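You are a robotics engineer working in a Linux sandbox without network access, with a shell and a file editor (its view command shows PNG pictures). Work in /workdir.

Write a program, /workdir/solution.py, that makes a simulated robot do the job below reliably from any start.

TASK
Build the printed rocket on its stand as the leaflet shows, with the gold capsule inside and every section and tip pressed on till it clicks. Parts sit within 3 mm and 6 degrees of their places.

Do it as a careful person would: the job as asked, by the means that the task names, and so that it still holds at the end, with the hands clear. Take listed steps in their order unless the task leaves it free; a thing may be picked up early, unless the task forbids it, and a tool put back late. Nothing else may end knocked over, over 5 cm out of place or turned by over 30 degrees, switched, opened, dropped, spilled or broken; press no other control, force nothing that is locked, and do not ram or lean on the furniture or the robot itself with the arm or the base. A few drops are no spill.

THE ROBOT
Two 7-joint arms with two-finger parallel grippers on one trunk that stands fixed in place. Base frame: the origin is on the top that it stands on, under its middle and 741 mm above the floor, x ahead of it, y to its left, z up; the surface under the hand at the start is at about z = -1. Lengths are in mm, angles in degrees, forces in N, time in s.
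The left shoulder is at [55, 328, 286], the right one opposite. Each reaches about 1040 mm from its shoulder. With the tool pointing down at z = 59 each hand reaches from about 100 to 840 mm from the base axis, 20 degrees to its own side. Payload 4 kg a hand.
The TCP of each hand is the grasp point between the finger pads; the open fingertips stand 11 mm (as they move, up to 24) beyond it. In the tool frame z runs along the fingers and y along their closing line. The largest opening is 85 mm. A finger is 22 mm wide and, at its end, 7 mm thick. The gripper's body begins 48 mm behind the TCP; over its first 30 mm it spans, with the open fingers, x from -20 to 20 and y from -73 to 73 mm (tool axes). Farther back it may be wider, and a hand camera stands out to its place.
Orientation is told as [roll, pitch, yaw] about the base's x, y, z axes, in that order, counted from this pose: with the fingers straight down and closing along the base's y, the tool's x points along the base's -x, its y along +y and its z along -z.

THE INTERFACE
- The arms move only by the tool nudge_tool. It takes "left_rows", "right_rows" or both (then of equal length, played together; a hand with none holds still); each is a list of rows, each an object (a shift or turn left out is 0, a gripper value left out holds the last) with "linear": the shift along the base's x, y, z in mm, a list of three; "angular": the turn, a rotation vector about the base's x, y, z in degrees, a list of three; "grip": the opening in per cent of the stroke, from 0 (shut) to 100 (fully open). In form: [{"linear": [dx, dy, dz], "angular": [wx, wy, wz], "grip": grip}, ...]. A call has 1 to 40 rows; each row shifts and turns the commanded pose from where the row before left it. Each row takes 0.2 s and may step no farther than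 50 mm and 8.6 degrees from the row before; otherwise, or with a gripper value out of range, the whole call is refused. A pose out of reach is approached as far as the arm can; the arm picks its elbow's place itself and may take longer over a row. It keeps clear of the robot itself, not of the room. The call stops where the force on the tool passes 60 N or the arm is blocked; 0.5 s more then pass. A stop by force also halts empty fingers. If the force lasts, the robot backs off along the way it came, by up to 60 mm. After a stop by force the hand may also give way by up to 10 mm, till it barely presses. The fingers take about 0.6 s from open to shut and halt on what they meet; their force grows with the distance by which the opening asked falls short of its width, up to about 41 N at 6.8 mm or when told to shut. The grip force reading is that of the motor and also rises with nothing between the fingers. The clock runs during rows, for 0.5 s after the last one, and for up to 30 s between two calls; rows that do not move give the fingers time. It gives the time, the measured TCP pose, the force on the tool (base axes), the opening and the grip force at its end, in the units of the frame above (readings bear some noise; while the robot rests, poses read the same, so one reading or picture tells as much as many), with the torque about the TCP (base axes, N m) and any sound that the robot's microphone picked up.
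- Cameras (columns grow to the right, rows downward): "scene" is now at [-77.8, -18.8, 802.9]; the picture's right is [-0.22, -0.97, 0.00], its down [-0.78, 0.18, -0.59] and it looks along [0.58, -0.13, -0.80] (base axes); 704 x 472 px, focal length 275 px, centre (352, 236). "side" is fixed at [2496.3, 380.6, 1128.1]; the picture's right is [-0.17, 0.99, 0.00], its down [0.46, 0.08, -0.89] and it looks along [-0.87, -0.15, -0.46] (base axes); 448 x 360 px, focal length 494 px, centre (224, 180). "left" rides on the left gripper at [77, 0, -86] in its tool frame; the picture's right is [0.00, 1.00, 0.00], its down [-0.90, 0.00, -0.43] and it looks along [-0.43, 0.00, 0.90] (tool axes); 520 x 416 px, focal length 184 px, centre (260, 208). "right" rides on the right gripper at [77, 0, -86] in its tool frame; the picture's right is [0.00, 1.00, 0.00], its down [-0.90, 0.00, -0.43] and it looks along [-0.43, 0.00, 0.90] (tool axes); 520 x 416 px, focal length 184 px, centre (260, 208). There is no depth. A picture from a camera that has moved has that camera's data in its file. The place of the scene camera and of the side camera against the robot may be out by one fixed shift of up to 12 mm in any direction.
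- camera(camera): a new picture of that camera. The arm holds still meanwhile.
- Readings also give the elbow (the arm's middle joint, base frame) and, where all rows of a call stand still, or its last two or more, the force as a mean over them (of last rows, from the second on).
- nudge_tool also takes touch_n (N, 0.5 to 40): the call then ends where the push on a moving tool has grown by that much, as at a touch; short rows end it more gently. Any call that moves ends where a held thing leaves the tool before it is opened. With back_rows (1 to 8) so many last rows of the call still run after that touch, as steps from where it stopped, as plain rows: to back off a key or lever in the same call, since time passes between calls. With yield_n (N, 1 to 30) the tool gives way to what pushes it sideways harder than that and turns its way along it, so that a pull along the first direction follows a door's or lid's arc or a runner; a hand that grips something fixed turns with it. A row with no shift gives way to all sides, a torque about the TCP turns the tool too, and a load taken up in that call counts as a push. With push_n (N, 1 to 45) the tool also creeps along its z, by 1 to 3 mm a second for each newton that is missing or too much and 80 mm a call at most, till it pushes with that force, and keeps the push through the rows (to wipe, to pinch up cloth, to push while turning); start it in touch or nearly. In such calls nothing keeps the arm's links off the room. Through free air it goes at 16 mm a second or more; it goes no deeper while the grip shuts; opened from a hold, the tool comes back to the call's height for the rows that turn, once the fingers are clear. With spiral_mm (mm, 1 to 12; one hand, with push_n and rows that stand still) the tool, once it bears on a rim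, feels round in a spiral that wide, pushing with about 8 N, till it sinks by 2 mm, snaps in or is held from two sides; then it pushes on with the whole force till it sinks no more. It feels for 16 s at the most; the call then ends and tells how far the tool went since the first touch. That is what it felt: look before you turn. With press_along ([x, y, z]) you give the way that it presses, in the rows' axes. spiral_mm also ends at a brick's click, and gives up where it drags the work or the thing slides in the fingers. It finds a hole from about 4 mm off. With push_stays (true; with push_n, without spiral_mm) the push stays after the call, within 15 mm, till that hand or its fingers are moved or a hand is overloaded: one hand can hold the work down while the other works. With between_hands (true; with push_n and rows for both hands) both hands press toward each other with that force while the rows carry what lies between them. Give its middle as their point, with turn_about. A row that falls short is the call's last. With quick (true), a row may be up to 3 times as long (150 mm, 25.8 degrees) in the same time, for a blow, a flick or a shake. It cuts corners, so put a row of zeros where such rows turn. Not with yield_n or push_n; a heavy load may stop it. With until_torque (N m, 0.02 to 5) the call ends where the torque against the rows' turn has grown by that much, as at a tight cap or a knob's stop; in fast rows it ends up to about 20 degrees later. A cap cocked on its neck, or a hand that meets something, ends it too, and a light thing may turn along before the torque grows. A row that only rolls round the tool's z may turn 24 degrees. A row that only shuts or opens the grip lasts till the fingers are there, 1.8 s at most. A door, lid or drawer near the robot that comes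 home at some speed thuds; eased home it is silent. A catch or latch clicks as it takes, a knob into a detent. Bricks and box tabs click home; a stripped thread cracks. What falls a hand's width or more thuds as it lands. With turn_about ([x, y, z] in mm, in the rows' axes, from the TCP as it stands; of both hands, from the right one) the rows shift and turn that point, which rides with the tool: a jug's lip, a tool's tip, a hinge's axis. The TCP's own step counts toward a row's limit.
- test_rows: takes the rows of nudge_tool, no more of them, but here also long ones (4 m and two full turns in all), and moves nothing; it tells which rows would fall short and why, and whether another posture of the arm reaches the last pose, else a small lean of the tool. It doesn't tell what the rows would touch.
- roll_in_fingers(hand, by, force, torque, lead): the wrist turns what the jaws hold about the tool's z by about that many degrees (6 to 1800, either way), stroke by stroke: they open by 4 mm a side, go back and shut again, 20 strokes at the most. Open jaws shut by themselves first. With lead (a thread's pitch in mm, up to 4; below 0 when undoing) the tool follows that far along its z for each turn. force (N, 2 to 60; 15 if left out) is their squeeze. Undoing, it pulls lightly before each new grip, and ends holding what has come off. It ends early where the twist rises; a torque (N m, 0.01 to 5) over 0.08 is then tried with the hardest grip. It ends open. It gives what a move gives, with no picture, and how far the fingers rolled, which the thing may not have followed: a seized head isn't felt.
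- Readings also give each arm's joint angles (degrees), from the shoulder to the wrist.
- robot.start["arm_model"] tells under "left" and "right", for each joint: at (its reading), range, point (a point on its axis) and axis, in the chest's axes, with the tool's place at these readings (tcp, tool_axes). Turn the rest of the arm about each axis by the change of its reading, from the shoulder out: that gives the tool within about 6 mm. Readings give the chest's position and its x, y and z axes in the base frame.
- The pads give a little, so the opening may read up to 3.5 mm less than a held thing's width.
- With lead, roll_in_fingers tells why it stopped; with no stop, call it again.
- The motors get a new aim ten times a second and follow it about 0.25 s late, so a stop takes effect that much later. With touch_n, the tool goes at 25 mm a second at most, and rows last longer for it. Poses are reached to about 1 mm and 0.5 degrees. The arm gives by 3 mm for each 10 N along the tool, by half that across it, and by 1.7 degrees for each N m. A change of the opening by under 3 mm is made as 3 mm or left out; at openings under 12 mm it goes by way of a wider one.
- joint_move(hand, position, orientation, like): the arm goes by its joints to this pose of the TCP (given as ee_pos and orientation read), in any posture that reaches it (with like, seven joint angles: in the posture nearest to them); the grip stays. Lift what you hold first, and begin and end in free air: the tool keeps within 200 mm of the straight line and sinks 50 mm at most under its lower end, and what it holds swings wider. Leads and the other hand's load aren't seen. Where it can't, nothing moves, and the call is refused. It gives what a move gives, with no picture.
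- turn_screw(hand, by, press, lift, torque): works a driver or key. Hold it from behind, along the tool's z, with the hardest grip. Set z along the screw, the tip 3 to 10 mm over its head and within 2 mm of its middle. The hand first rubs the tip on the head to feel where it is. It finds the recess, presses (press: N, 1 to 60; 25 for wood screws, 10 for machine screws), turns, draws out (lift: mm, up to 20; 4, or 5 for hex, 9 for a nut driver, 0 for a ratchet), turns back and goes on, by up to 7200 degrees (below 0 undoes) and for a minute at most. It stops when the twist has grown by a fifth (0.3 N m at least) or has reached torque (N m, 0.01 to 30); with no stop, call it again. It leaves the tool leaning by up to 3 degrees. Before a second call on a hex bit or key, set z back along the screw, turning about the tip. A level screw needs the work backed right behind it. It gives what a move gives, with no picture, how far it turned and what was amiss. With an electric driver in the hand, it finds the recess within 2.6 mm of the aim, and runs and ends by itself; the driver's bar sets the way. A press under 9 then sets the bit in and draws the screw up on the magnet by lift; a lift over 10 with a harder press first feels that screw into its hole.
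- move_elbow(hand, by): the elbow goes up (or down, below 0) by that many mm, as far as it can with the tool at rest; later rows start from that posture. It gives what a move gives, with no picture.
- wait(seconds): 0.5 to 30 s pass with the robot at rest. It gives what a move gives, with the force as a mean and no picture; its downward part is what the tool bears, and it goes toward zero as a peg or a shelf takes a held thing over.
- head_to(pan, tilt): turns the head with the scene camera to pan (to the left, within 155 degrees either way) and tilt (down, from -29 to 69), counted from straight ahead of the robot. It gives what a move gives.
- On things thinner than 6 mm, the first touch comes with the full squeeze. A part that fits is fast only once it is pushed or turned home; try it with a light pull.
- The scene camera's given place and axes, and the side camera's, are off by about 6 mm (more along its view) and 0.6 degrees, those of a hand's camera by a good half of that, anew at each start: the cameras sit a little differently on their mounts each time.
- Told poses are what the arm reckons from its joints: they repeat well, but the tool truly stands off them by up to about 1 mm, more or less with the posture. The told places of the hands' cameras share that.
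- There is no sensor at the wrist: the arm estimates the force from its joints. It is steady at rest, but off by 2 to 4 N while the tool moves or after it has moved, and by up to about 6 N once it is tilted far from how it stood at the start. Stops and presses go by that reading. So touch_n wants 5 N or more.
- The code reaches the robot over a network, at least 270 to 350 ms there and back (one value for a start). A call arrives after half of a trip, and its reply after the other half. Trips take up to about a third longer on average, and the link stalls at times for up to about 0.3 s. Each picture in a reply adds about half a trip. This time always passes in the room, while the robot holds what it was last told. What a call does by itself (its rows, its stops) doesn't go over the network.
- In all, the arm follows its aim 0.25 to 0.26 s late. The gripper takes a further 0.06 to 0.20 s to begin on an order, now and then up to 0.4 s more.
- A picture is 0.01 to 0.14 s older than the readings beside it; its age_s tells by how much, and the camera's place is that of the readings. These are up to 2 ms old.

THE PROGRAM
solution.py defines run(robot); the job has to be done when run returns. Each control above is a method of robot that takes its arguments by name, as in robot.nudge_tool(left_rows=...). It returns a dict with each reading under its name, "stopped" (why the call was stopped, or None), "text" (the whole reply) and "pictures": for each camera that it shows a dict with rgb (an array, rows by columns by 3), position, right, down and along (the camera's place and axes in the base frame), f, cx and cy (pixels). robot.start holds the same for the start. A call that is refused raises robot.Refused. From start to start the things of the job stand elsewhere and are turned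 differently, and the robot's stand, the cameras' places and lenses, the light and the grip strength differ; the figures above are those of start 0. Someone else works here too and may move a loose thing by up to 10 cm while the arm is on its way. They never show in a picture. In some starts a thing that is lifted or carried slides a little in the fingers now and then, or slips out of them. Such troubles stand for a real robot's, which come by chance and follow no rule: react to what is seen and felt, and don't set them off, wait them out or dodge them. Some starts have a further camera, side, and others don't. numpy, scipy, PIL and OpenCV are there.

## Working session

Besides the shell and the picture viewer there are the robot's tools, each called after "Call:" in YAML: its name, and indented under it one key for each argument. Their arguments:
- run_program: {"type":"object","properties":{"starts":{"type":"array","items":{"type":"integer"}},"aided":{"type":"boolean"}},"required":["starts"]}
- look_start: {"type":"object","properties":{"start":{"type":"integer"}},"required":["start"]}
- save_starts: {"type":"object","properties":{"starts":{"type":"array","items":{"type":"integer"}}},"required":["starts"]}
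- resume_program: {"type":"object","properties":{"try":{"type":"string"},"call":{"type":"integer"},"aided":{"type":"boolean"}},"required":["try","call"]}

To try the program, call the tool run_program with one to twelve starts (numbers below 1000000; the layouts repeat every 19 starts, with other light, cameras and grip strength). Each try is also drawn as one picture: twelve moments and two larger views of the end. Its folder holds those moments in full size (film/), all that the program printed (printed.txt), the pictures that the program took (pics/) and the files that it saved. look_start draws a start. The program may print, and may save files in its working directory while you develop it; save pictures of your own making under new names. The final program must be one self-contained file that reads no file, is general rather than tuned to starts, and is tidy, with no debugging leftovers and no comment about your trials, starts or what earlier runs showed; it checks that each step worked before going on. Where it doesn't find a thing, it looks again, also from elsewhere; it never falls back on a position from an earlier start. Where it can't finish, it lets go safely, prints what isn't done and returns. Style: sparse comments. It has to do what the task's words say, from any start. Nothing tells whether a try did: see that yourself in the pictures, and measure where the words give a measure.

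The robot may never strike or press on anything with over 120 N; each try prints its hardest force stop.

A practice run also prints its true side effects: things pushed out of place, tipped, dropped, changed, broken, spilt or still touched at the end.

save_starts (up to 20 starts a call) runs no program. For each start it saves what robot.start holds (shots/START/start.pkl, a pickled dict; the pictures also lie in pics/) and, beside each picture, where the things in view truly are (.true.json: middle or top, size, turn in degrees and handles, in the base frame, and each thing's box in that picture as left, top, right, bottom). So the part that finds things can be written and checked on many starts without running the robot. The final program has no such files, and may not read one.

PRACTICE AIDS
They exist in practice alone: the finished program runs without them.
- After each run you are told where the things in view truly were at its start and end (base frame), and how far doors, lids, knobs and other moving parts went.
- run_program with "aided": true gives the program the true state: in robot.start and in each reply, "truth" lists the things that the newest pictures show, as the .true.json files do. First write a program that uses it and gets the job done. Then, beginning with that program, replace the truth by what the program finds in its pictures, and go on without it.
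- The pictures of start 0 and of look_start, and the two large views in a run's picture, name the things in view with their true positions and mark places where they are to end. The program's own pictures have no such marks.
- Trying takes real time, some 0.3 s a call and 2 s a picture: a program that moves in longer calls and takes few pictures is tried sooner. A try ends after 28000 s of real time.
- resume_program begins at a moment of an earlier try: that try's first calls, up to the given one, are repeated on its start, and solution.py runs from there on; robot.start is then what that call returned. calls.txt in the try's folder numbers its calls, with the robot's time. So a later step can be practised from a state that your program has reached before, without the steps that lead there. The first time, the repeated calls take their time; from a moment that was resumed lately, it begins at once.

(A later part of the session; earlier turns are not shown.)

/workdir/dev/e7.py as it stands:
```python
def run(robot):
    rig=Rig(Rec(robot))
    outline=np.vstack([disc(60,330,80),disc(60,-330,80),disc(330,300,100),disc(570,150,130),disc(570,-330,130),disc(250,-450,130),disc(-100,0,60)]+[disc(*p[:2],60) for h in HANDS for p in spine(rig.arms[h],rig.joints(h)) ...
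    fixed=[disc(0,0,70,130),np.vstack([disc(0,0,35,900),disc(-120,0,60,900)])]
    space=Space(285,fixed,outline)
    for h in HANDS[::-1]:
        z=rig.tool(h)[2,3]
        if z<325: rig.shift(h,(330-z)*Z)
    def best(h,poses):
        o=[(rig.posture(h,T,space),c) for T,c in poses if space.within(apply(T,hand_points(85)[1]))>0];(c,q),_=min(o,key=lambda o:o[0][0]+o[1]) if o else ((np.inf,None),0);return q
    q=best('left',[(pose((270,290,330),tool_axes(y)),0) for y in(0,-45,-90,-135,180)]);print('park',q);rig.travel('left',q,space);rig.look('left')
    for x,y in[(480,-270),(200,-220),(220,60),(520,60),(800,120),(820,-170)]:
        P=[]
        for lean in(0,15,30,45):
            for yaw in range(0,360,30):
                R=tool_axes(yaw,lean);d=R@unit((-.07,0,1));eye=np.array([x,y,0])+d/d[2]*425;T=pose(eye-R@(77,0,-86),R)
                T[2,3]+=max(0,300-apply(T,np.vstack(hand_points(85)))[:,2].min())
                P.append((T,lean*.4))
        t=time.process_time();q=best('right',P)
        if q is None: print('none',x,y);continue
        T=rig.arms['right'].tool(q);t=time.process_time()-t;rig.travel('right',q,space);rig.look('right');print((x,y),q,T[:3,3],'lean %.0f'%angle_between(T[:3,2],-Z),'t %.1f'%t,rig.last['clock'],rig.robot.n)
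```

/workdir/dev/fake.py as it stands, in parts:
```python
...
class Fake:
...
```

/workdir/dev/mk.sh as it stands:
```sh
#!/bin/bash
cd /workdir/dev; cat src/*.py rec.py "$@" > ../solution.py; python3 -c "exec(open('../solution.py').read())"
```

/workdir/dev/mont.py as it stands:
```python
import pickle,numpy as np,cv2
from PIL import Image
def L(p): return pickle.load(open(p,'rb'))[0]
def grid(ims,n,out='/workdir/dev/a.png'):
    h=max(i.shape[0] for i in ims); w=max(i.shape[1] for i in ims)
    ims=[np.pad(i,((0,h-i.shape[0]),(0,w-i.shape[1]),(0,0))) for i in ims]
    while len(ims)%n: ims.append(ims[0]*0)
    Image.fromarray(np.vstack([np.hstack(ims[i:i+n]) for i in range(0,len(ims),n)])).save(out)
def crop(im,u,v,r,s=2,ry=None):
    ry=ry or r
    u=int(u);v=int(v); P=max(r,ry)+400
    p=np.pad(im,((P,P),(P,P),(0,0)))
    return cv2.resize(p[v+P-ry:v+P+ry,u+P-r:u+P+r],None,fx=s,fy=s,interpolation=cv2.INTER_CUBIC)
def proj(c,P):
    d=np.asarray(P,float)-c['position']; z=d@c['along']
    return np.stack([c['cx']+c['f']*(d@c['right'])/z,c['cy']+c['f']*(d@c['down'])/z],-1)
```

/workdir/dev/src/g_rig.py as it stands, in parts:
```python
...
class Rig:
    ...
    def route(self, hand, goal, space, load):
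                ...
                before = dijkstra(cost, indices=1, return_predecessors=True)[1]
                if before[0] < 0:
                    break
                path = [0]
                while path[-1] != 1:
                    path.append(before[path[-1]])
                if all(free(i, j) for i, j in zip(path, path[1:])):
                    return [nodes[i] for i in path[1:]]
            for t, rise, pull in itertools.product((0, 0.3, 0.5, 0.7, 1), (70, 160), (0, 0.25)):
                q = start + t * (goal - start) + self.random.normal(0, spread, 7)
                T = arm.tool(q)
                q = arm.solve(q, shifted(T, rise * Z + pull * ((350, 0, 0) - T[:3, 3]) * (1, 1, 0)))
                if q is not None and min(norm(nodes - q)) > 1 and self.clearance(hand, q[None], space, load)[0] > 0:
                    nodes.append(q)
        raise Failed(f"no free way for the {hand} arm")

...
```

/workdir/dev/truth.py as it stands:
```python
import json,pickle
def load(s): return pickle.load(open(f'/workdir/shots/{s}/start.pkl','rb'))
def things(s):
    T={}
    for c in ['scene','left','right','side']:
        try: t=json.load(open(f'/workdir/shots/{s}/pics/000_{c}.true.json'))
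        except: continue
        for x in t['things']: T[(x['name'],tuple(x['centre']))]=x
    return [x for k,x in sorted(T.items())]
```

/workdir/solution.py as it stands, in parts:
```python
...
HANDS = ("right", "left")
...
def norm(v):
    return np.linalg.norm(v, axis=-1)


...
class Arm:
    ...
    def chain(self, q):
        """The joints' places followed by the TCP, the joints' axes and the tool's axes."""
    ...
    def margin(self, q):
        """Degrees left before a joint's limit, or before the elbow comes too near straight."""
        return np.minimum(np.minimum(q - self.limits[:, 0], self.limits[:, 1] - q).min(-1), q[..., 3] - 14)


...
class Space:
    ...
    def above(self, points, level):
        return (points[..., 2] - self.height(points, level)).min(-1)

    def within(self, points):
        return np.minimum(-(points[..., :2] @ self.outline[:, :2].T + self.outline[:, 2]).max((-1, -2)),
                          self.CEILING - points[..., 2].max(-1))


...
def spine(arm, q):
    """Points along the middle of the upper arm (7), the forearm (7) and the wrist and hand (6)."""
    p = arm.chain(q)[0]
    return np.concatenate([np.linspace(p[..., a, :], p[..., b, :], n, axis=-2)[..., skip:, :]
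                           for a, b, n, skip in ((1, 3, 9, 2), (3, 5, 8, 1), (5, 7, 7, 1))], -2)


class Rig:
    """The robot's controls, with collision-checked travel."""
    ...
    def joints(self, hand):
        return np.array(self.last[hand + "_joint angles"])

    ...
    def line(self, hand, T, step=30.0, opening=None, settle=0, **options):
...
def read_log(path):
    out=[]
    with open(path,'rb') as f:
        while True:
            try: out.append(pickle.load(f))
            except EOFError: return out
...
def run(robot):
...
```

```bash
cd /workdir/dev; cat > dbg.py <<'EOF'
def why(rig,hand,q,space,load):
    arm,other=rig.arms[hand],HANDS[hand=='right'];line=spine(arm,q);skin=(line[:,:17,None]+52*rig.SPOKES).reshape(len(q),-1,3)
    own=np.concatenate([line[:,:5],np.broadcast_to(np.linspace(arm.shoulder*(1,1,0),arm.shoulder,5),(len(q),5,3))],1)
    P,_,R=arm.chain(q);h=P[:,7:]+load@np.swapaxes(R,1,2)
    for k,v in dict(armabove=space.above(skin,2)-8,armin=space.within(skin),other=norm(line[:,:,None]-spine(rig.arms[other],rig.joints(other))).min((1,2))-150,own=norm(line[:,15:,None]-own[:,None]).min((1,2))-135,handabove=space.above(h,2)-10,handin=space.within(h),margin=arm.margin(q),z=P[:,7,2]).items(): print('   ',k,v.round())
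_route=Rig.route
def route(s,hand,goal,space,load):
    try: return _route(s,hand,goal,space,load)
    except Failed:
        print('route failed',s.joints(hand),goal);why(s,hand,np.linspace(s.joints(hand),goal,12),space,load);raise
Rig.route=route
EOF
python3 - <<'EOF' | grep -v '^(' 
import os;os.chdir('/workdir/dev')
exec(open('../solution.py').read());exec(open('fake.py').read());exec(open('dbg.py').read())
for n in range(1,19):
    t=time.time();f=Fake(n)
    try: run(f)
    except Failed: pass
    print(n,len(f.trace),round(f.state['clock']),round(time.time()-t,1))
    if n==3: break
EOF
```

```text
park [-74.1 -28.5 -47.9 112.3 -20.7  87.9  30.7]
route failed [ -3.6  15.6 -35.5  87.3   9.2  80.  147.6] [-74.1 -28.5 -47.9 112.3 -20.7  87.9  30.7]
    armabove [42. 44. 45. 46. 46. 46. 45. 43. 41. 39. 36. 33.]
    armin [11.  5.  5.  7.  6.  6. -3. -6. -2.  9. 26. 32.]
    other [279. 308. 335. 358. 377. 393. 406. 416. 423. 428. 431. 428.]
    own [202. 196. 190. 185. 178. 164. 147. 131. 116. 103.  92.  83.]
    handabove [23. 35. 45. 52. 57. 59. 59. 57. 52. 45. 35. 24.]
    handin [102.  89.  76.  65.  63.  56.  55.  51.  50.  43.  41.  42.]
    margin [27. 36. 36. 35. 34. 33. 33. 32. 31. 31. 30. 29.]
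    z [329. 342. 352. 359. 364. 366. 366. 363. 358. 351. 341. 330.]
1 0 1 0.3
park [ -74.1  -28.5  -47.9  112.3  -20.7   87.9 -149.3]
2 8 31 0.7
park [-30.5 -15.1 -29.2 112.7  -7.4  80.7   3.4]
3 9 35 0.7
```

```bash
cd /workdir/dev; sed -i 's/(0, 0.3, 0.5, 0.7, 1), (70, 160), (0, 0.25)/(0, 0.3, 0.5, 0.7, 1), (0, 60, 150), (0, 0.25)/' src/g_rig.py; sed -i 's/disc(60,330,80),disc(60,-330,80),disc(330,300,100)/disc(60,330,95),disc(60,-330,95),disc(330,305,100)/' e7.py; ./mk.sh e7.py; python3 - <<'EOF' | grep -v '^(\|^park' 
import os;os.chdir('/workdir/dev')
exec(open('../solution.py').read());exec(open('fake.py').read());exec(open('dbg.py').read())
for n in range(0,19):
    t=time.time();f=Fake(n)
    try: run(f)
    except Failed: pass
    print(n,len(f.trace),round(f.state['clock']),round(time.time()-t,1),end=' | ')
EOF
```

```text
0 8 31 0.8 | park [-74.1 -28.5 -47.9 112.3 -20.7  87.9  30.7]
1 10 37 0.7 | park [ -74.1  -28.5  -47.9  112.3  -20.7   87.9 -149.3]
2 8 30 0.7 | park [-30.5 -15.1 -29.2 112.7  -7.4  80.7   3.4]
3 9 34 0.7 | park [ -74.1  -28.5  -47.9  112.3  -20.7   87.9 -149.3]
4 8 29 0.7 | park [ -74.1  -28.5  -47.9  112.3  -20.7   87.9 -149.3]
5 9 34 0.7 | park [ -74.1  -28.5  -47.8  112.3  -20.7   87.9 -149.3]
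6 9 32 0.7 | park [-74.1 -28.5 -47.9 112.2 -20.7  87.9  30.7]
7 10 38 0.9 | park [ -74.1  -28.5  -47.9  112.3  -20.7   87.9 -149.3]
8 8 30 0.7 | park [-30.6 -15.1 -29.2 112.6  -7.4  80.7   3.4]
9 8 31 0.6 | park [124.8  23.3 142.7 114.5 -13.9  84.6  21.6]
10 9 41 0.7 | park [ -74.1  -28.5  -47.9  112.2  -20.7   87.9 -104.3]
11 14 52 1.1 | park [-74.1 -28.5 -47.9 112.3 -20.7  87.9  30.7]
12 11 39 0.8 | park [ 124.8   23.3  142.8  114.5  -13.9   84.6 -113.4]
13 12 47 0.8 | park [-74.  -28.5 -47.8 112.3 -20.7  87.9  30.7]
14 10 40 0.8 | park [ 124.8   23.3  142.8  114.5  -13.9   84.6 -113.4]
15 8 31 0.7 | park [-74.1 -28.5 -47.9 112.3 -20.7  87.9  30.7]
16 13 48 0.9 | park [ -74.1  -28.5  -47.9  112.3  -20.7   87.8 -149.3]
17 8 28 0.7 | park [ -74.1  -28.5  -47.9  112.3  -20.7   87.9 -149.3]
18 8 30 0.6 | 
```

Call:
run_program:
  starts: [0,1,2,3,4,5,6,7,8,9]
  aided: true

```text
start 0: the program ran to its end; ended at 32 s after 17 calls; force stops 0; side effects: none; picture: runs/010_start0/film.png
truly, at the start (base frame, mm): rocket stand middle [695.0, 85.0, 19.0], turned 10.0 degrees; tail section middle [522.0, -209.0, 30.0], turned -65.0 degrees; fin middle [230.0, -78.0, 27.0], turned -16.0 degrees; fin middle [240.0, -41.0, 27.0], turned -16.0 degrees; fin middle [251.0, -4.0, 27.0], turned -16.0 degrees; fin middle [261.0, 34.0, 27.0], turned -16.0 degrees; capsule middle [674.0, -162.0, 12.0], turned 90.0 degrees; booster middle [626.0, -226.0, 36.0], turned 107.0 degrees; booster middle [781.0, -78.0, 36.0], turned 169.0 degrees; collar middle [351.0, 100.0, 10.0], turned -167.0 degrees; tank section middle [599.0, -101.0, 23.0], turned 53.0 degrees; band middle [849.0, 145.0, 10.0], turned 7.0 degrees; cabin section middle [947.0, 133.0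, 17.0], turned -56.0 degrees; nose cone middle [530.0, 30.0, 21.0], turned 5.0 degrees; booster tip middle [477.0, -127.0, 9.0], turned 41.0 degrees; booster tip middle [379.0, -140.0, 9.0], turned -89.0 degrees
truly, at the end (base frame, mm): rocket stand middle [695.0, 85.0, 19.0], turned 10.0 degrees; tail section middle [522.0, -209.0, 30.0], turned -65.0 degrees; fin middle [230.0, -78.0, 27.0], turned -16.0 degrees; fin middle [240.0, -41.0, 27.0], turned -16.0 degrees; fin middle [251.0, -4.0, 27.0], turned -16.0 degrees; fin middle [261.0, 34.0, 27.0], turned -16.0 degrees; capsule middle [674.0, -162.0, 12.0], turned 90.0 degrees; booster middle [626.0, -226.0, 36.0], turned 107.0 degrees; booster middle [781.0, -78.0, 36.0], turned 169.0 degrees; collar middle [351.0, 100.0, 10.0], turned -167.0 degrees; tank section middle [599.0, -101.0, 23.0], turned 53.0 degrees; band middle [849.0, 145.0, 10.0], turned 7.0 degrees; cabin section middle [947.0, 133.0, 17.0], turned -56.0 degrees; nose cone middle [530.0, 30.0, 21.0], turned 5.0 degrees; booster tip middle [477.0, -127.0, 9.0], turned 41.0 degrees; booster tip middle [379.0, -140.0, 9.0], turned -89.0 degrees
park [ -74.1  -28.5  -47.9  112.3  -20.7   87.9 -149.3]
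(480, -270) [  2.3  18.2   0.   78.5  -0.   83.3 117.7] [ 503.6 -310.9  339. ] lean 0 t 0.1 9.1 6
(200, -220) [-17.2  -6.1   0.2 111.4 -10.1  85.9 139.1] [ 267.3 -336.6  322. ] lean 15 t 0.1 12.0 8
(220, 60) [ 61.9  17.9   0.   79.   -0.   83.1 118.2] [267.2  60.  339. ] lean 0 t 0.1 16.9 10
(520, 60) [38.5 35.6  0.  50.6 -0.  93.8 21.5] [496.4  19.1 339. ] lean 0 t 0.1 24.2 13
(800, 120) [32.2 25.  -0.  80.6  1.6 44.5 -3. ] [600.    4.5 315. ] lean 30 t 0.0 28.1 15
(820, -170) [ 22.9  15.4  -0.   94.7  16.6  43.1 -32.4] [ 589.1 -170.   315. ] lean 30 t 0.0 31.0 17

start 1: the program crashed; ended at 3 s after 2 calls; force stops 0; side effects: none; picture: runs/010_start1/film.png
truly, at the start (base frame, mm): rocket stand middle [623.0, -13.0, 20.0], turned 2.0 degrees; tail section middle [496.0, 27.0, 31.0], turned -9.0 degrees; fin middle [459.0, -179.0, 27.0], turned 28.0 degrees; fin middle [442.0, -146.0, 27.0], turned 28.0 degrees; fin middle [425.0, -113.0, 27.0], turned 28.0 degrees; fin middle [408.0, -81.0, 27.0], turned 28.0 degrees; capsule middle [572.0, 94.0, 12.0], turned -132.0 degrees; booster middle [952.0, -16.0, 37.0], turned -133.0 degrees; booster middle [873.0, -53.0, 37.0], turned 55.0 degrees; collar middle [281.0, -3.0, 11.0], turned -49.0 degrees; tank section middle [754.0, 15.0, 23.0], turned -174.0 degrees; band middle [683.0, -199.0, 11.0], turned 66.0 degrees; cabin section middle [592.0, -123.0, 18.0], turned 57.0 degrees; nose cone middle [878.0, 67.0, 21.0], turned -128.0 degrees; booster tip middle [299.0, -167.0, 10.0], turned 141.0 degrees; booster tip middle [247.0, -67.0, 10.0], turned 118.0 degrees
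truly, at the end (base frame, mm): rocket stand middle [623.0, -13.0, 20.0], turned 2.0 degrees; tail section middle [496.0, 27.0, 31.0], turned -9.0 degrees; fin middle [459.0, -179.0, 27.0], turned 28.0 degrees; fin middle [442.0, -146.0, 27.0], turned 28.0 degrees; fin middle [425.0, -113.0, 27.0], turned 28.0 degrees; fin middle [408.0, -81.0, 27.0], turned 28.0 degrees; capsule middle [572.0, 94.0, 12.0], turned -132.0 degrees; booster middle [952.0, -16.0, 37.0], turned -133.0 degrees; booster middle [873.0, -53.0, 37.0], turned 55.0 degrees; collar middle [281.0, -3.0, 11.0], turned -49.0 degrees; tank section middle [754.0, 15.0, 23.0], turned -174.0 degrees; band middle [683.0, -199.0, 11.0], turned 66.0 degrees; cabin section middle [592.0, -123.0, 18.0], turned 57.0 degrees; nose cone middle [878.0, 67.0, 21.0], turned -128.0 degrees; booster tip middle [299.0, -167.0, 10.0], turned 141.0 degrees; booster tip middle [247.0, -67.0, 10.0], turned 118.0 degrees
park [-74.1 -28.5 -47.9 112.3 -20.7  87.9  30.7]
Traceback (most recent call last):
  File "solution.py", line 750, in run
    q=best('left',[(pose((270,290,330),tool_axes(y)),0) for y in(0,-45,-90,-135,180)]);print('park',q);rig.travel('left',q,space);rig.look('left')
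                                                                                                       ~~~~~~~~~~^^^^^^^^^^^^^^^^
  File "solution.py", line 697, in travel
    self.swing(hand, q)
    ~~~~~~~~~~^^^^^^^^^
  File "solution.py", line 691, in swing
    self.swing(hand, (start + q) / 2)
    ~~~~~~~~~~^^^^^^^^^^^^^^^^^^^^^^^
  File "solution.py", line 688, in swing
    raise Failed(stopped)
<run_path>.Failed: stopped (left hand): the arm was blocked (upper arm on something outside); the commanded pose is now the measured one

start 2: the program ran to its end; ended at 31 s after 16 calls; force stops 0; side effects: none; picture: runs/010_start2/film.png
truly, at the start (base frame, mm): rocket stand middle [546.0, -171.0, 10.0], turned 66.0 degrees; tail section middle [374.0, -207.0, 20.0], turned -174.0 degrees; fin middle [297.0, -125.0, 17.0], turned 23.0 degrees; fin middle [282.0, -88.0, 17.0], turned 23.0 degrees; fin middle [266.0, -51.0, 17.0], turned 23.0 degrees; fin middle [250.0, -15.0, 17.0], turned 23.0 degrees; capsule middle [700.0, -136.0, 3.0], turned 74.0 degrees; booster middle [930.0, -69.0, 25.0], turned -161.0 degrees; booster middle [853.0, -12.0, 25.0], turned 83.0 degrees; collar middle [700.0, -9.0, 2.0], turned 100.0 degrees; tank section middle [796.0, -44.0, 13.0], turned 122.0 degrees; band middle [398.0, 42.0, 2.0], turned 13.0 degrees; cabin section middle [607.0, -37.0, 8.0], turned -125.0 degrees; nose cone middle [861.0, -196.0, 11.0], turned 37.0 degrees; booster tip middle [508.0, -37.0, 1.0], turned 171.0 degrees; booster tip middle [254.0, 159.0, 1.0], turned 131.0 degrees
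truly, at the end (base frame, mm): rocket stand middle [546.0, -171.0, 10.0], turned 66.0 degrees; tail section middle [374.0, -207.0, 20.0], turned -174.0 degrees; fin middle [297.0, -125.0, 17.0], turned 23.0 degrees; fin middle [282.0, -88.0, 17.0], turned 23.0 degrees; fin middle [266.0, -51.0, 17.0], turned 23.0 degrees; fin middle [250.0, -15.0, 17.0], turned 23.0 degrees; capsule middle [700.0, -136.0, 3.0], turned 74.0 degrees; booster middle [930.0, -69.0, 25.0], turned -161.0 degrees; booster middle [853.0, -12.0, 25.0], turned 83.0 degrees; collar middle [700.0, -9.0, 2.0], turned 100.0 degrees; tank section middle [796.0, -44.0, 13.0], turned 122.0 degrees; band middle [398.0, 42.0, 2.0], turned 13.0 degrees; cabin section middle [607.0, -37.0, 8.0], turned -125.0 degrees; nose cone middle [861.0, -196.0, 11.0], turned 37.0 degrees; booster tip middle [508.0, -37.0, 1.0], turned 171.0 degrees; booster tip middle [254.0, 159.0, 1.0], turned 131.0 degrees
park [ -74.1  -28.5  -47.9  112.3  -20.7   87.9 -149.3]
(480, -270) [  2.3  18.2   0.   78.5  -0.   83.2 117.7] [ 503.6 -310.9  339. ] lean 0 t 0.1 8.0 5
(200, -220) [-17.2  -6.1   0.2 111.4 -10.1  85.8 139.1] [ 267.3 -336.6  322. ] lean 15 t 0.1 11.1 7
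(220, 60) [ 61.9  17.9   0.   79.   -0.   83.1 118.2] [267.2  60.  339. ] lean 0 t 0.1 16.0 9
(520, 60) [38.6 35.6  0.  50.6 -0.  93.7 21.4] [496.4  19.1 339. ] lean 0 t 0.1 23.4 12
(800, 120) [32.2 25.  -0.  80.6  1.6 44.5 -3.1] [600.    4.5 315. ] lean 30 t 0.0 27.5 14
(820, -170) [ 23.   15.4  -0.   94.8  16.6  43.  -32.5] [ 589.1 -170.   315. ] lean 30 t 0.0 30.5 16

start 3: the program ran to its end; ended at 35 s after 18 calls; force stops 0; side effects: none; picture: runs/010_start3/film.png
truly, at the start (base frame, mm): rocket stand middle [495.0, -110.0, 10.0], turned 31.0 degrees; tail section middle [108.0, -36.0, 20.0], turned -100.0 degrees; fin middle [335.0, -84.0, 17.0], turned -2.0 degrees; fin middle [336.0, -45.0, 17.0], turned -2.0 degrees; fin middle [337.0, -6.0, 17.0], turned -2.0 degrees; fin middle [339.0, 33.0, 17.0], turned -2.0 degrees; capsule middle [762.0, -125.0, 3.0], turned 70.0 degrees; booster middle [712.0, -77.0, 25.0], turned -21.0 degrees; booster middle [890.0, -1.0, 25.0], turned -122.0 degrees; collar middle [258.0, 77.0, 2.0], turned -170.0 degrees; tank section middle [637.0, 1.0, 13.0], turned -118.0 degrees; band middle [558.0, 25.0, 2.0], turned -132.0 degrees; cabin section middle [737.0, 58.0, 8.0], turned -169.0 degrees; nose cone middle [780.0, 207.0, 11.0], turned 4.0 degrees; booster tip middle [206.0, -80.0, 1.0], turned 154.0 degrees; booster tip middle [397.0, -257.0, 1.0], turned 115.0 degrees
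truly, at the end (base frame, mm): rocket stand middle [495.0, -110.0, 10.0], turned 31.0 degrees; tail section middle [108.0, -36.0, 20.0], turned -100.0 degrees; fin middle [335.0, -84.0, 17.0], turned -2.0 degrees; fin middle [336.0, -45.0, 17.0], turned -2.0 degrees; fin middle [337.0, -6.0, 17.0], turned -2.0 degrees; fin middle [339.0, 33.0, 17.0], turned -2.0 degrees; capsule middle [762.0, -125.0, 3.0], turned 70.0 degrees; booster middle [712.0, -77.0, 25.0], turned -21.0 degrees; booster middle [890.0, -1.0, 25.0], turned -122.0 degrees; collar middle [258.0, 77.0, 2.0], turned -170.0 degrees; tank section middle [637.0, 1.0, 13.0], turned -118.0 degrees; band middle [558.0, 25.0, 2.0], turned -132.0 degrees; cabin section middle [737.0, 58.0, 8.0], turned -169.0 degrees; nose cone middle [780.0, 207.0, 11.0], turned 4.0 degrees; booster tip middle [206.0, -80.0, 1.0], turned 154.0 degrees; booster tip middle [397.0, -257.0, 1.0], turned 115.0 degrees
park [-30.5 -15.1 -29.2 112.7  -7.4  80.7   3.4]
(480, -270) [  2.3  18.3   0.   78.5  -0.   83.3 117.7] [ 503.6 -310.9  339. ] lean 0 t 0.1 11.9 7
(200, -220) [-17.2  -6.    0.2 111.4 -10.1  85.8 139.1] [ 267.3 -336.6  322. ] lean 15 t 0.1 15.1 9
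(220, 60) [ 61.9  17.9   0.   78.9  -0.   83.1 118.2] [267.2  60.  339. ] lean 0 t 0.1 20.1 11
(520, 60) [38.5 35.6  0.  50.6 -0.  93.8 21.5] [496.4  19.1 339. ] lean 0 t 0.1 27.6 14
(800, 120) [32.2 25.  -0.  80.6  1.6 44.5 -3.1] [600.    4.5 315. ] lean 30 t 0.0 31.6 16
(820, -170) [ 23.   15.4  -0.   94.7  16.6  43.1 -32.5] [ 589.1 -170.   315. ] lean 30 t 0.0 34.7 18

start 4: the program ran to its end; ended at 31 s after 16 calls; force stops 0; side effects: none; picture: runs/010_start4/film.png
truly, at the start (base frame, mm): rocket stand middle [613.0, 149.0, 19.0], turned 3.0 degrees; tail section middle [454.0, -46.0, 30.0], turned -54.0 degrees; fin middle [304.0, -131.0, 26.0], turned 13.0 degrees; fin middle [296.0, -94.0, 26.0], turned 13.0 degrees; fin middle [287.0, -57.0, 26.0], turned 13.0 degrees; fin middle [279.0, -20.0, 26.0], turned 13.0 degrees; capsule middle [577.0, -74.0, 12.0], turned -33.0 degrees; booster middle [808.0, 295.0, 36.0], turned -105.0 degrees; booster middle [728.0, 69.0, 36.0], turned -90.0 degrees; collar middle [403.0, 176.0, 10.0], turned 176.0 degrees; tank section middle [488.0, 194.0, 23.0], turned -74.0 degrees; band middle [792.0, 73.0, 10.0], turned -29.0 degrees; cabin section middle [726.0, -35.0, 17.0], turned -119.0 degrees; nose cone middle [746.0, 141.0, 21.0], turned -85.0 degrees; booster tip middle [460.0, -112.0, 9.0], turned 61.0 degrees; booster tip middle [458.0, 58.0, 9.0], turned -110.0 degrees
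truly, at the end (base frame, mm): rocket stand middle [613.0, 149.0, 19.0], turned 3.0 degrees; tail section middle [454.0, -46.0, 30.0], turned -54.0 degrees; fin middle [304.0, -131.0, 26.0], turned 13.0 degrees; fin middle [296.0, -94.0, 26.0], turned 13.0 degrees; fin middle [287.0, -57.0, 26.0], turned 13.0 degrees; fin middle [279.0, -20.0, 26.0], turned 13.0 degrees; capsule middle [577.0, -74.0, 12.0], turned -33.0 degrees; booster middle [808.0, 295.0, 36.0], turned -105.0 degrees; booster middle [728.0, 69.0, 36.0], turned -90.0 degrees; collar middle [403.0, 176.0, 10.0], turned 176.0 degrees; tank section middle [488.0, 194.0, 23.0], turned -74.0 degrees; band middle [792.0, 73.0, 10.0], turned -29.0 degrees; cabin section middle [726.0, -35.0, 17.0], turned -119.0 degrees; nose cone middle [746.0, 141.0, 21.0], turned -85.0 degrees; booster tip middle [460.0, -112.0, 9.0], turned 61.0 degrees; booster tip middle [458.0, 58.0, 9.0], turned -110.0 degrees
park [ -74.1  -28.5  -47.9  112.3  -20.7   87.9 -149.3]
(480, -270) [  2.3  18.3   0.   78.5  -0.   83.3 117.7] [ 503.6 -310.9  339. ] lean 0 t 0.1 7.7 5
(200, -220) [-17.2  -6.    0.2 111.4 -10.1  85.8 139.1] [ 267.3 -336.6  322. ] lean 15 t 0.1 10.7 7
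(220, 60) [ 61.9  17.9   0.   78.9  -0.   83.1 118.2] [267.2  60.  339. ] lean 0 t 0.1 15.6 9
(520, 60) [38.5 35.6  0.  50.6 -0.  93.8 21.5] [496.4  19.1 339. ] lean 0 t 0.1 23.1 12
(800, 120) [32.2 25.  -0.  80.5  1.6 44.5 -3. ] [600.    4.5 315. ] lean 30 t 0.0 27.2 14
(820, -170) [ 23.   15.4  -0.   94.7  16.6  43.1 -32.4] [ 589.1 -170.   315. ] lean 30 t 0.0 30.3 16

start 5: the program ran to its end; ended at 35 s after 18 calls; force stops 0; side effects: none; picture: runs/010_start5/film.png
truly, at the start (base frame, mm): rocket stand middle [395.0, -86.0, 13.0], turned -96.0 degrees; tail section middle [308.0, -277.0, 23.0], turned 80.0 degrees; fin middle [235.0, -119.0, 19.0], turned 0.0 degrees; fin middle [235.0, -84.0, 19.0], turned 0.0 degrees; fin middle [235.0, -49.0, 19.0], turned 0.0 degrees; fin middle [235.0, -13.0, 19.0], turned 0.0 degrees; capsule middle [750.0, -338.0, 5.0], turned 117.0 degrees; booster middle [498.0, -27.0, 29.0], turned 158.0 degrees; booster middle [596.0, -331.0, 29.0], turned -46.0 degrees; collar middle [98.0, -134.0, 4.0], turned -60.0 degrees; tank section middle [327.0, -208.0, 16.0], turned -17.0 degrees; band middle [562.0, -69.0, 4.0], turned 43.0 degrees; cabin section middle [668.0, -52.0, 11.0], turned 136.0 degrees; nose cone middle [553.0, -156.0, 14.0], turned -160.0 degrees; booster tip middle [232.0, -239.0, 2.0], turned -49.0 degrees; booster tip middle [120.0, -54.0, 2.0], turned -177.0 degrees
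truly, at the end (base frame, mm): rocket stand middle [395.0, -86.0, 13.0], turned -96.0 degrees; tail section middle [308.0, -277.0, 23.0], turned 80.0 degrees; fin middle [235.0, -119.0, 19.0], turned 0.0 degrees; fin middle [235.0, -84.0, 19.0], turned 0.0 degrees; fin middle [235.0, -49.0, 19.0], turned 0.0 degrees; fin middle [235.0, -13.0, 19.0], turned 0.0 degrees; capsule middle [750.0, -338.0, 5.0], turned 117.0 degrees; booster middle [498.0, -27.0, 29.0], turned 158.0 degrees; booster middle [596.0, -331.0, 29.0], turned -46.0 degrees; collar middle [98.0, -134.0, 4.0], turned -60.0 degrees; tank section middle [327.0, -208.0, 16.0], turned -17.0 degrees; band middle [562.0, -69.0, 4.0], turned 43.0 degrees; cabin section middle [668.0, -52.0, 11.0], turned 136.0 degrees; nose cone middle [553.0, -156.0, 14.0], turned -160.0 degrees; booster tip middle [232.0, -239.0, 2.0], turned -49.0 degrees; booster tip middle [120.0, -54.0, 2.0], turned -177.0 degrees
park [ -74.1  -28.5  -47.9  112.3  -20.7   87.9 -149.3]
(480, -270) [  12.7   19.8    0.    76.3   -0.    83.9 -132.7] [ 503.6 -229.1  339. ] lean 0 t 0.1 8.9 6
(200, -220) [ 119.     9.9   62.3   99.8   -0.4   88.1 -146. ] [200.  -85.3 322. ] lean 15 t 0.1 16.3 9
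(220, 60) [ 71.9  10.3   0.1  89.1  -0.   80.6 -41.8] [179.1  36.4 339. ] lean 0 t 0.1 24.2 12
(520, 60) [ 41.1  35.2   0.   51.3  -0.   93.4 -11. ] [479.1  36.4 339. ] lean 0 t 0.1 27.7 14
(800, 120) [32.2 25.  -0.  80.6  1.6 44.5 -3.1] [600.    4.5 315. ] lean 30 t 0.0 31.7 16
(820, -170) [ 23.   15.4  -0.   94.8  16.6  43.1 -32.5] [ 589.1 -170.   315. ] lean 30 t 0.0 34.7 18

start 6: the program ran to its end; ended at 34 s after 17 calls; force stops 0; side effects: none; picture: runs/010_start6/film.png
truly, at the start (base frame, mm): rocket stand middle [568.0, -46.0, 16.0], turned -123.0 degrees; tail section middle [239.0, 112.0, 26.0], turned -14.0 degrees; fin middle [258.0, -84.0, 23.0], turned 2.0 degrees; fin middle [257.0, -47.0, 23.0], turned 2.0 degrees; fin middle [256.0, -10.0, 23.0], turned 2.0 degrees; fin middle [254.0, 27.0, 23.0], turned 2.0 degrees; capsule middle [705.0, -133.0, 9.0], turned -14.0 degrees; booster middle [503.0, -201.0, 31.0], turned -154.0 degrees; booster middle [826.0, -87.0, 31.0], turned -62.0 degrees; collar middle [408.0, -86.0, 7.0], turned -164.0 degrees; tank section middle [426.0, -172.0, 19.0], turned -144.0 degrees; band middle [892.0, -132.0, 7.0], turned 61.0 degrees; cabin section middle [707.0, -212.0, 14.0], turned -166.0 degrees; nose cone middle [704.0, 7.0, 17.0], turned 83.0 degrees; booster tip middle [581.0, 65.0, 6.0], turned -108.0 degrees; booster tip middle [448.0, 57.0, 6.0], turned 162.0 degrees
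truly, at the end (base frame, mm): rocket stand middle [568.0, -46.0, 16.0], turned -123.0 degrees; tail section middle [239.0, 112.0, 26.0], turned -14.0 degrees; fin middle [258.0, -84.0, 23.0], turned 2.0 degrees; fin middle [257.0, -47.0, 23.0], turned 2.0 degrees; fin middle [256.0, -10.0, 23.0], turned 2.0 degrees; fin middle [254.0, 27.0, 23.0], turned 2.0 degrees; capsule middle [705.0, -133.0, 9.0], turned -14.0 degrees; booster middle [503.0, -201.0, 31.0], turned -154.0 degrees; booster middle [826.0, -87.0, 31.0], turned -62.0 degrees; collar middle [408.0, -86.0, 7.0], turned -164.0 degrees; tank section middle [426.0, -172.0, 19.0], turned -144.0 degrees; band middle [892.0, -132.0, 7.0], turned 61.0 degrees; cabin section middle [707.0, -212.0, 14.0], turned -166.0 degrees; nose cone middle [704.0, 7.0, 17.0], turned 83.0 degrees; booster tip middle [581.0, 65.0, 6.0], turned -108.0 degrees; booster tip middle [448.0, 57.0, 6.0], turned 162.0 degrees
park [ -74.1  -28.5  -47.8  112.3  -20.7   87.9 -149.3]
(480, -270) [  2.3  18.2   0.   78.5  -0.   83.3 117.7] [ 503.6 -310.9  339. ] lean 0 t 0.1 10.2 6
(200, -220) [-17.2  -6.1   0.2 111.4 -10.1  85.9 139.1] [ 267.3 -336.6  322. ] lean 15 t 0.1 13.4 8
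(220, 60) [ 61.9  17.9   0.   78.9  -0.   83.1 118.2] [267.2  60.  339. ] lean 0 t 0.1 18.5 10
(520, 60) [38.5 35.6  0.  50.6 -0.  93.8 21.5] [496.4  19.1 339. ] lean 0 t 0.1 26.1 13
(800, 120) [32.2 25.  -0.  80.5  1.6 44.5 -3. ] [600.    4.5 315. ] lean 30 t 0.0 30.2 15
(820, -170) [ 23.   15.4  -0.   94.7  16.6  43.1 -32.4] [ 589.1 -170.   315. ] lean 30 t 0.0 33.5 17

start 7: the program crashed; ended at 10 s after 3 calls; force stops 0; side effects: none; picture: runs/010_start7/film.png
truly, at the start (base frame, mm): rocket stand middle [420.0, 75.0, 14.0], turned 174.0 degrees; tail section middle [93.0, -39.0, 23.0], turned 146.0 degrees; fin middle [262.0, -54.0, 20.0], turned -15.0 degrees; fin middle [273.0, -16.0, 20.0], turned -15.0 degrees; fin middle [283.0, 23.0, 20.0], turned -15.0 degrees; fin middle [293.0, 62.0, 20.0], turned -15.0 degrees; capsule middle [510.0, -40.0, 7.0], turned 90.0 degrees; booster middle [660.0, 200.0, 28.0], turned 98.0 degrees; booster middle [738.0, 104.0, 28.0], turned -25.0 degrees; collar middle [527.0, -99.0, 6.0], turned -54.0 degrees; tank section middle [629.0, -18.0, 16.0], turned 112.0 degrees; band middle [649.0, 98.0, 6.0], turned -67.0 degrees; cabin section middle [588.0, -172.0, 12.0], turned 144.0 degrees; nose cone middle [809.0, -30.0, 15.0], turned 61.0 degrees; booster tip middle [447.0, -66.0, 5.0], turned -45.0 degrees; booster tip middle [484.0, -176.0, 5.0], turned -56.0 degrees
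truly, at the end (base frame, mm): rocket stand middle [420.0, 75.0, 14.0], turned 174.0 degrees; tail section middle [93.0, -39.0, 23.0], turned 146.0 degrees; fin middle [262.0, -54.0, 20.0], turned -15.0 degrees; fin middle [273.0, -16.0, 20.0], turned -15.0 degrees; fin middle [283.0, 23.0, 20.0], turned -15.0 degrees; fin middle [293.0, 62.0, 20.0], turned -15.0 degrees; capsule middle [510.0, -40.0, 7.0], turned 90.0 degrees; booster middle [660.0, 200.0, 28.0], turned 98.0 degrees; booster middle [738.0, 104.0, 28.0], turned -25.0 degrees; collar middle [527.0, -99.0, 6.0], turned -54.0 degrees; tank section middle [629.0, -18.0, 16.0], turned 112.0 degrees; band middle [649.0, 98.0, 6.0], turned -67.0 degrees; cabin section middle [588.0, -172.0, 12.0], turned 144.0 degrees; nose cone middle [809.0, -30.0, 15.0], turned 61.0 degrees; booster tip middle [447.0, -66.0, 5.0], turned -45.0 degrees; booster tip middle [484.0, -176.0, 5.0], turned -56.0 degrees
park [-74.1 -28.5 -47.9 112.2 -20.7  87.9  30.7]
Traceback (most recent call last):
  File "solution.py", line 750, in run
    q=best('left',[(pose((270,290,330),tool_axes(y)),0) for y in(0,-45,-90,-135,180)]);print('park',q);rig.travel('left',q,space);rig.look('left')
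                                                                                                       ~~~~~~~~~~^^^^^^^^^^^^^^^^
  File "solution.py", line 697, in travel
    self.swing(hand, q)
    ~~~~~~~~~~^^^^^^^^^
  File "solution.py", line 688, in swing
    raise Failed(stopped)
<run_path>.Failed: stopped (left hand): the arm was blocked (upper arm on something outside); the commanded pose is now the measured one

start 8: the program ran to its end; ended at 31 s after 16 calls; force stops 0; side effects: none; picture: runs/010_start8/film.png
truly, at the start (base frame, mm): rocket stand middle [524.0, 26.0, 16.0], turned 107.0 degrees; tail section middle [364.0, 68.0, 26.0], turned -142.0 degrees; fin middle [274.0, -31.0, 22.0], turned 26.0 degrees; fin middle [259.0, 0.0, 22.0], turned 26.0 degrees; fin middle [243.0, 32.0, 22.0], turned 26.0 degrees; fin middle [227.0, 63.0, 22.0], turned 26.0 degrees; capsule middle [724.0, -205.0, 9.0], turned 105.0 degrees; booster middle [794.0, -114.0, 31.0], turned -35.0 degrees; booster middle [661.0, -28.0, 31.0], turned -137.0 degrees; collar middle [370.0, -260.0, 7.0], turned -82.0 degrees; tank section middle [647.0, -223.0, 19.0], turned -144.0 degrees; band middle [824.0, -42.0, 7.0], turned 67.0 degrees; cabin section middle [368.0, -72.0, 14.0], turned -137.0 degrees; nose cone middle [567.0, -122.0, 17.0], turned -113.0 degrees; booster tip middle [132.0, -132.0, 6.0], turned 83.0 degrees; booster tip middle [164.0, 26.0, 6.0], turned -6.0 degrees
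truly, at the end (base frame, mm): rocket stand middle [524.0, 26.0, 16.0], turned 107.0 degrees; tail section middle [364.0, 68.0, 26.0], turned -142.0 degrees; fin middle [274.0, -31.0, 22.0], turned 26.0 degrees; fin middle [259.0, 0.0, 22.0], turned 26.0 degrees; fin middle [243.0, 32.0, 22.0], turned 26.0 degrees; fin middle [227.0, 63.0, 22.0], turned 26.0 degrees; capsule middle [724.0, -205.0, 9.0], turned 105.0 degrees; booster middle [794.0, -114.0, 31.0], turned -35.0 degrees; booster middle [661.0, -28.0, 31.0], turned -137.0 degrees; collar middle [370.0, -260.0, 7.0], turned -82.0 degrees; tank section middle [647.0, -223.0, 19.0], turned -144.0 degrees; band middle [824.0, -42.0, 7.0], turned 67.0 degrees; cabin section middle [368.0, -72.0, 14.0], turned -137.0 degrees; nose cone middle [567.0, -122.0, 17.0], turned -113.0 degrees; booster tip middle [132.0, -132.0, 6.0], turned 83.0 degrees; booster tip middle [164.0, 26.0, 6.0], turned -6.0 degrees
park [ -74.1  -28.5  -47.9  112.3  -20.7   87.9 -149.3]
(480, -270) [  2.3  18.3   0.   78.5  -0.   83.3 117.7] [ 503.6 -310.9  339. ] lean 0 t 0.1 8.0 5
(200, -220) [-17.2  -6.    0.2 111.4 -10.1  85.8 139.1] [ 267.3 -336.6  322. ] lean 15 t 0.1 11.1 7
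(220, 60) [ 61.9  17.9   0.   79.   -0.   83.1 118.2] [267.2  60.  339. ] lean 0 t 0.1 16.0 9
(520, 60) [38.5 35.6  0.  50.6 -0.  93.8 21.5] [496.4  19.1 339. ] lean 0 t 0.1 23.4 12
(800, 120) [32.2 25.  -0.  80.5  1.6 44.5 -3. ] [600.    4.5 315. ] lean 30 t 0.0 27.4 14
(820, -170) [ 23.   15.5  -0.   94.7  16.6  43.1 -32.4] [ 589.1 -170.   315. ] lean 30 t 0.0 30.4 16

start 9: the program crashed; ended at 16 s after 9 calls; force stops 0; side effects: none; picture: runs/010_start9/film.png
truly, at the start (base frame, mm): rocket stand middle [457.0, -4.0, 13.0], turned -83.0 degrees; tail section middle [283.0, -237.0, 23.0], turned -12.0 degrees; fin middle [352.0, -57.0, 20.0], turned 31.0 degrees; fin middle [334.0, -27.0, 20.0], turned 31.0 degrees; fin middle [315.0, 4.0, 20.0], turned 31.0 degrees; fin middle [297.0, 35.0, 20.0], turned 31.0 degrees; capsule middle [654.0, 33.0, 6.0], turned 79.0 degrees; booster middle [453.0, 151.0, 28.0], turned 1.0 degrees; booster middle [842.0, 19.0, 28.0], turned -177.0 degrees; collar middle [394.0, 128.0, 5.0], turned -157.0 degrees; tank section middle [589.0, 62.0, 16.0], turned 142.0 degrees; band middle [667.0, -95.0, 5.0], turned -111.0 degrees; cabin section middle [780.0, 67.0, 11.0], turned -165.0 degrees; nose cone middle [745.0, -6.0, 14.0], turned -68.0 degrees; booster tip middle [518.0, 131.0, 4.0], turned 27.0 degrees; booster tip middle [314.0, -122.0, 4.0], turned 167.0 degrees
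truly, at the end (base frame, mm): rocket stand middle [457.0, -4.0, 13.0], turned -83.0 degrees; tail section middle [283.0, -237.0, 23.0], turned -12.0 degrees; fin middle [352.0, -57.0, 20.0], turned 31.0 degrees; fin middle [334.0, -27.0, 20.0], turned 31.0 degrees; fin middle [315.0, 4.0, 20.0], turned 31.0 degrees; fin middle [297.0, 35.0, 20.0], turned 31.0 degrees; capsule middle [654.0, 33.0, 6.0], turned 79.0 degrees; booster middle [453.0, 151.0, 28.0], turned 1.0 degrees; booster middle [842.0, 19.0, 28.0], turned -177.0 degrees; collar middle [394.0, 128.0, 5.0], turned -157.0 degrees; tank section middle [589.0, 62.0, 16.0], turned 142.0 degrees; band middle [667.0, -95.0, 5.0], turned -111.0 degrees; cabin section middle [780.0, 67.0, 11.0], turned -165.0 degrees; nose cone middle [745.0, -6.0, 14.0], turned -68.0 degrees; booster tip middle [518.0, 131.0, 4.0], turned 27.0 degrees; booster tip middle [314.0, -122.0, 4.0], turned 167.0 degrees
park [-30.6 -15.1 -29.2 112.6  -7.4  80.7   3.4]
(480, -270) [  2.3  18.3   0.   78.5  -0.   83.3 117.7] [ 503.6 -310.9  339. ] lean 0 t 0.1 9.3 6
(200, -220) [-17.2  -6.1   0.2 111.4 -10.1  85.9 139.1] [ 267.3 -336.6  322. ] lean 15 t 0.1 12.4 8
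Traceback (most recent call last):
  File "solution.py", line 760, in run
    T=rig.arms['right'].tool(q);t=time.process_time()-t;rig.travel('right',q,space);rig.look('right');print((x,y),q,T[:3,3],'lean %.0f'%angle_between(T[:3,2],-Z),'t %.1f'%t,rig.last['clock'],rig.robot.n)
                                                        ~~~~~~~~~~^^^^^^^^^^^^^^^^^
  File "solution.py", line 697, in travel
    self.swing(hand, q)
    ~~~~~~~~~~^^^^^^^^^
  File "solution.py", line 688, in swing
    raise Failed(stopped)
<run_path>.Failed: stopped (left hand): the arm was blocked (upper arm on something outside); the commanded pose is now the measured one
```

```bash
cd /workdir/dev; python3 - <<'EOF'
exec(open('../solution.py').read())
for n in (1,7,9,3):
    L=read_log(f'../runs/010_start{n}/log.pkl')
    print(n)
    for e in L[:1]+L[1:4]+L[-1:]:
        r=e[2]
        if 'left_elbow' in r: print('  ',e[0],e[1].get('hand'),r['left_elbow'],r['left_joint angles'],r['left_ee_pos'],r['left_contact_force'],r['clock'],r['stopped'])
from mont import *
from truth import *
ims=[]
for s,u,v in[(7,310,50),(9,290,90),(1,300,60),(26,310,50),(28,290,90),(20,300,60)]:
    p=load(s)['pictures']['side'];ims.append(crop(p['rgb'],u,v,100,3,80))
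grid(ims,3)
EOF
```

```text
1
   start None [169.3, 343.0, 692.0] [-3.6, 15.6, -35.5, 87.3, 9.2, 80.0, 147.6] [427.0, 171.8, 329.3] [0.0, 0.0, 0.0] 0.0 None
   nudge_tool None [169.3, 343.0, 692.0] [-3.6, 15.6, -35.5, 87.3, 9.2, 80.0, 147.6] [427.0, 171.8, 329.2] [-0.4, 1.1, -0.1] 1.3 None
   joint_move left [143.0, 350.1, 697.9] [-9.2, 12.2, -36.3, 89.4, 6.8, 80.6, 138.4] [415.0, 197.0, 338.9] [-2.6, -0.7, -1.9] 3.3 stopped (left hand): the arm was blocked (upper arm on something outside); the commanded pose is now the measured one
   joint_move left [143.0, 350.1, 697.9] [-9.2, 12.2, -36.3, 89.4, 6.8, 80.6, 138.4] [415.0, 197.0, 338.9] [-2.6, -0.7, -1.9] 3.3 stopped (left hand): the arm was blocked (upper arm on something outside); the commanded pose is now the measured one
7
   start None [138.8, 301.0, 697.9] [23.7, 11.8, -18.1, 87.1, 3.6, 81.7, 138.0] [365.6, 88.2, 343.6] [0.0, 0.0, 0.0] 0.0 None
   nudge_tool None [138.8, 301.0, 697.9] [23.7, 11.8, -18.1, 87.1, 3.6, 81.7, 138.0] [365.6, 88.2, 343.6] [0.0, -0.1, -0.2] 1.5 None
   joint_move left [124.0, 358.9, 701.0] [-19.1, 10.1, -34.4, 87.7, 1.7, 101.5, 73.3] [327.9, 273.6, 374.0] [-1.2, -0.4, -1.2] 6.0 None
   joint_move left [19.0, 294.9, 703.1] [-47.9, -6.7, -44.0, 101.6, -8.7, 91.2, 44.5] [289.5, 288.2, 359.8] [-1.2, 1.3, -0.6] 10.2 stopped (left hand): the arm was blocked (upper arm on something outside); the commanded pose is now the measured one
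   joint_move left [19.0, 294.9, 703.1] [-47.9, -6.7, -44.0, 101.6, -8.7, 91.2, 44.5] [289.5, 288.2, 359.8] [-1.2, 1.3, -0.6] 10.2 stopped (left hand): the arm was blocked (upper arm on something outside); the commanded pose is now the measured one
9
   start None [-142.0, 335.1, 654.8] [0.0, -28.6, 0.0, 137.5, 0.0, 68.8, 0.0] [168.5, 328.8, 244.2] [0.0, 0.0, 0.0] 0.0 None
   nudge_tool None [-160.0, 336.0, 645.1] [0.1, -31.5, 0.1, 122.4, 0.0, 86.5, -0.1] [168.0, 328.9, 330.3] [0.2, -0.7, -1.7] 1.3 None
   nudge_tool None [-159.0, 336.0, 645.0] [0.1, -31.3, 0.0, 122.4, 0.0, 86.6, -0.1] [168.0, 328.8, 330.2] [0.5, -0.6, -2.0] 2.3 None
   joint_move left [-43.2, 277.0, 689.9] [-30.2, -15.6, -29.3, 112.5, -7.2, 80.7, 3.1] [269.8, 289.6, 332.0] [-0.3, 0.2, -2.2] 4.8 None
   joint_move right [-44.0, 277.2, 690.0] [-30.3, -15.7, -29.1, 112.7, -7.3, 80.6, 3.3] [269.5, 290.0, 331.6] [0.0, -0.2, -1.8] 15.7 stopped (left hand): the arm was blocked (upper arm on something outside); the commanded pose is now the measured one
3
   start None [-141.0, 334.9, 655.0] [-0.1, -28.6, 0.0, 137.5, 0.0, 68.8, 0.0] [168.3, 328.6, 244.2] [0.0, 0.0, 0.0] 0.0 None
   nudge_tool None [-159.1, 335.9, 644.9] [0.1, -31.4, 0.1, 122.4, 0.0, 86.5, 0.0] [168.7, 328.9, 330.2] [0.9, -0.1, 0.5] 1.3 None
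   nudge_tool None [-158.2, 336.0, 646.0] [0.0, -31.2, 0.1, 122.4, 0.0, 86.5, -0.1] [168.7, 328.9, 329.7] [1.1, -0.2, 0.5] 2.5 None
   joint_move left [-38.8, 279.0, 692.1] [-30.4, -14.8, -29.2, 112.6, -7.3, 80.7, 3.1] [270.2, 289.8, 329.4] [-0.6, 1.9, 1.2] 5.0 None
```

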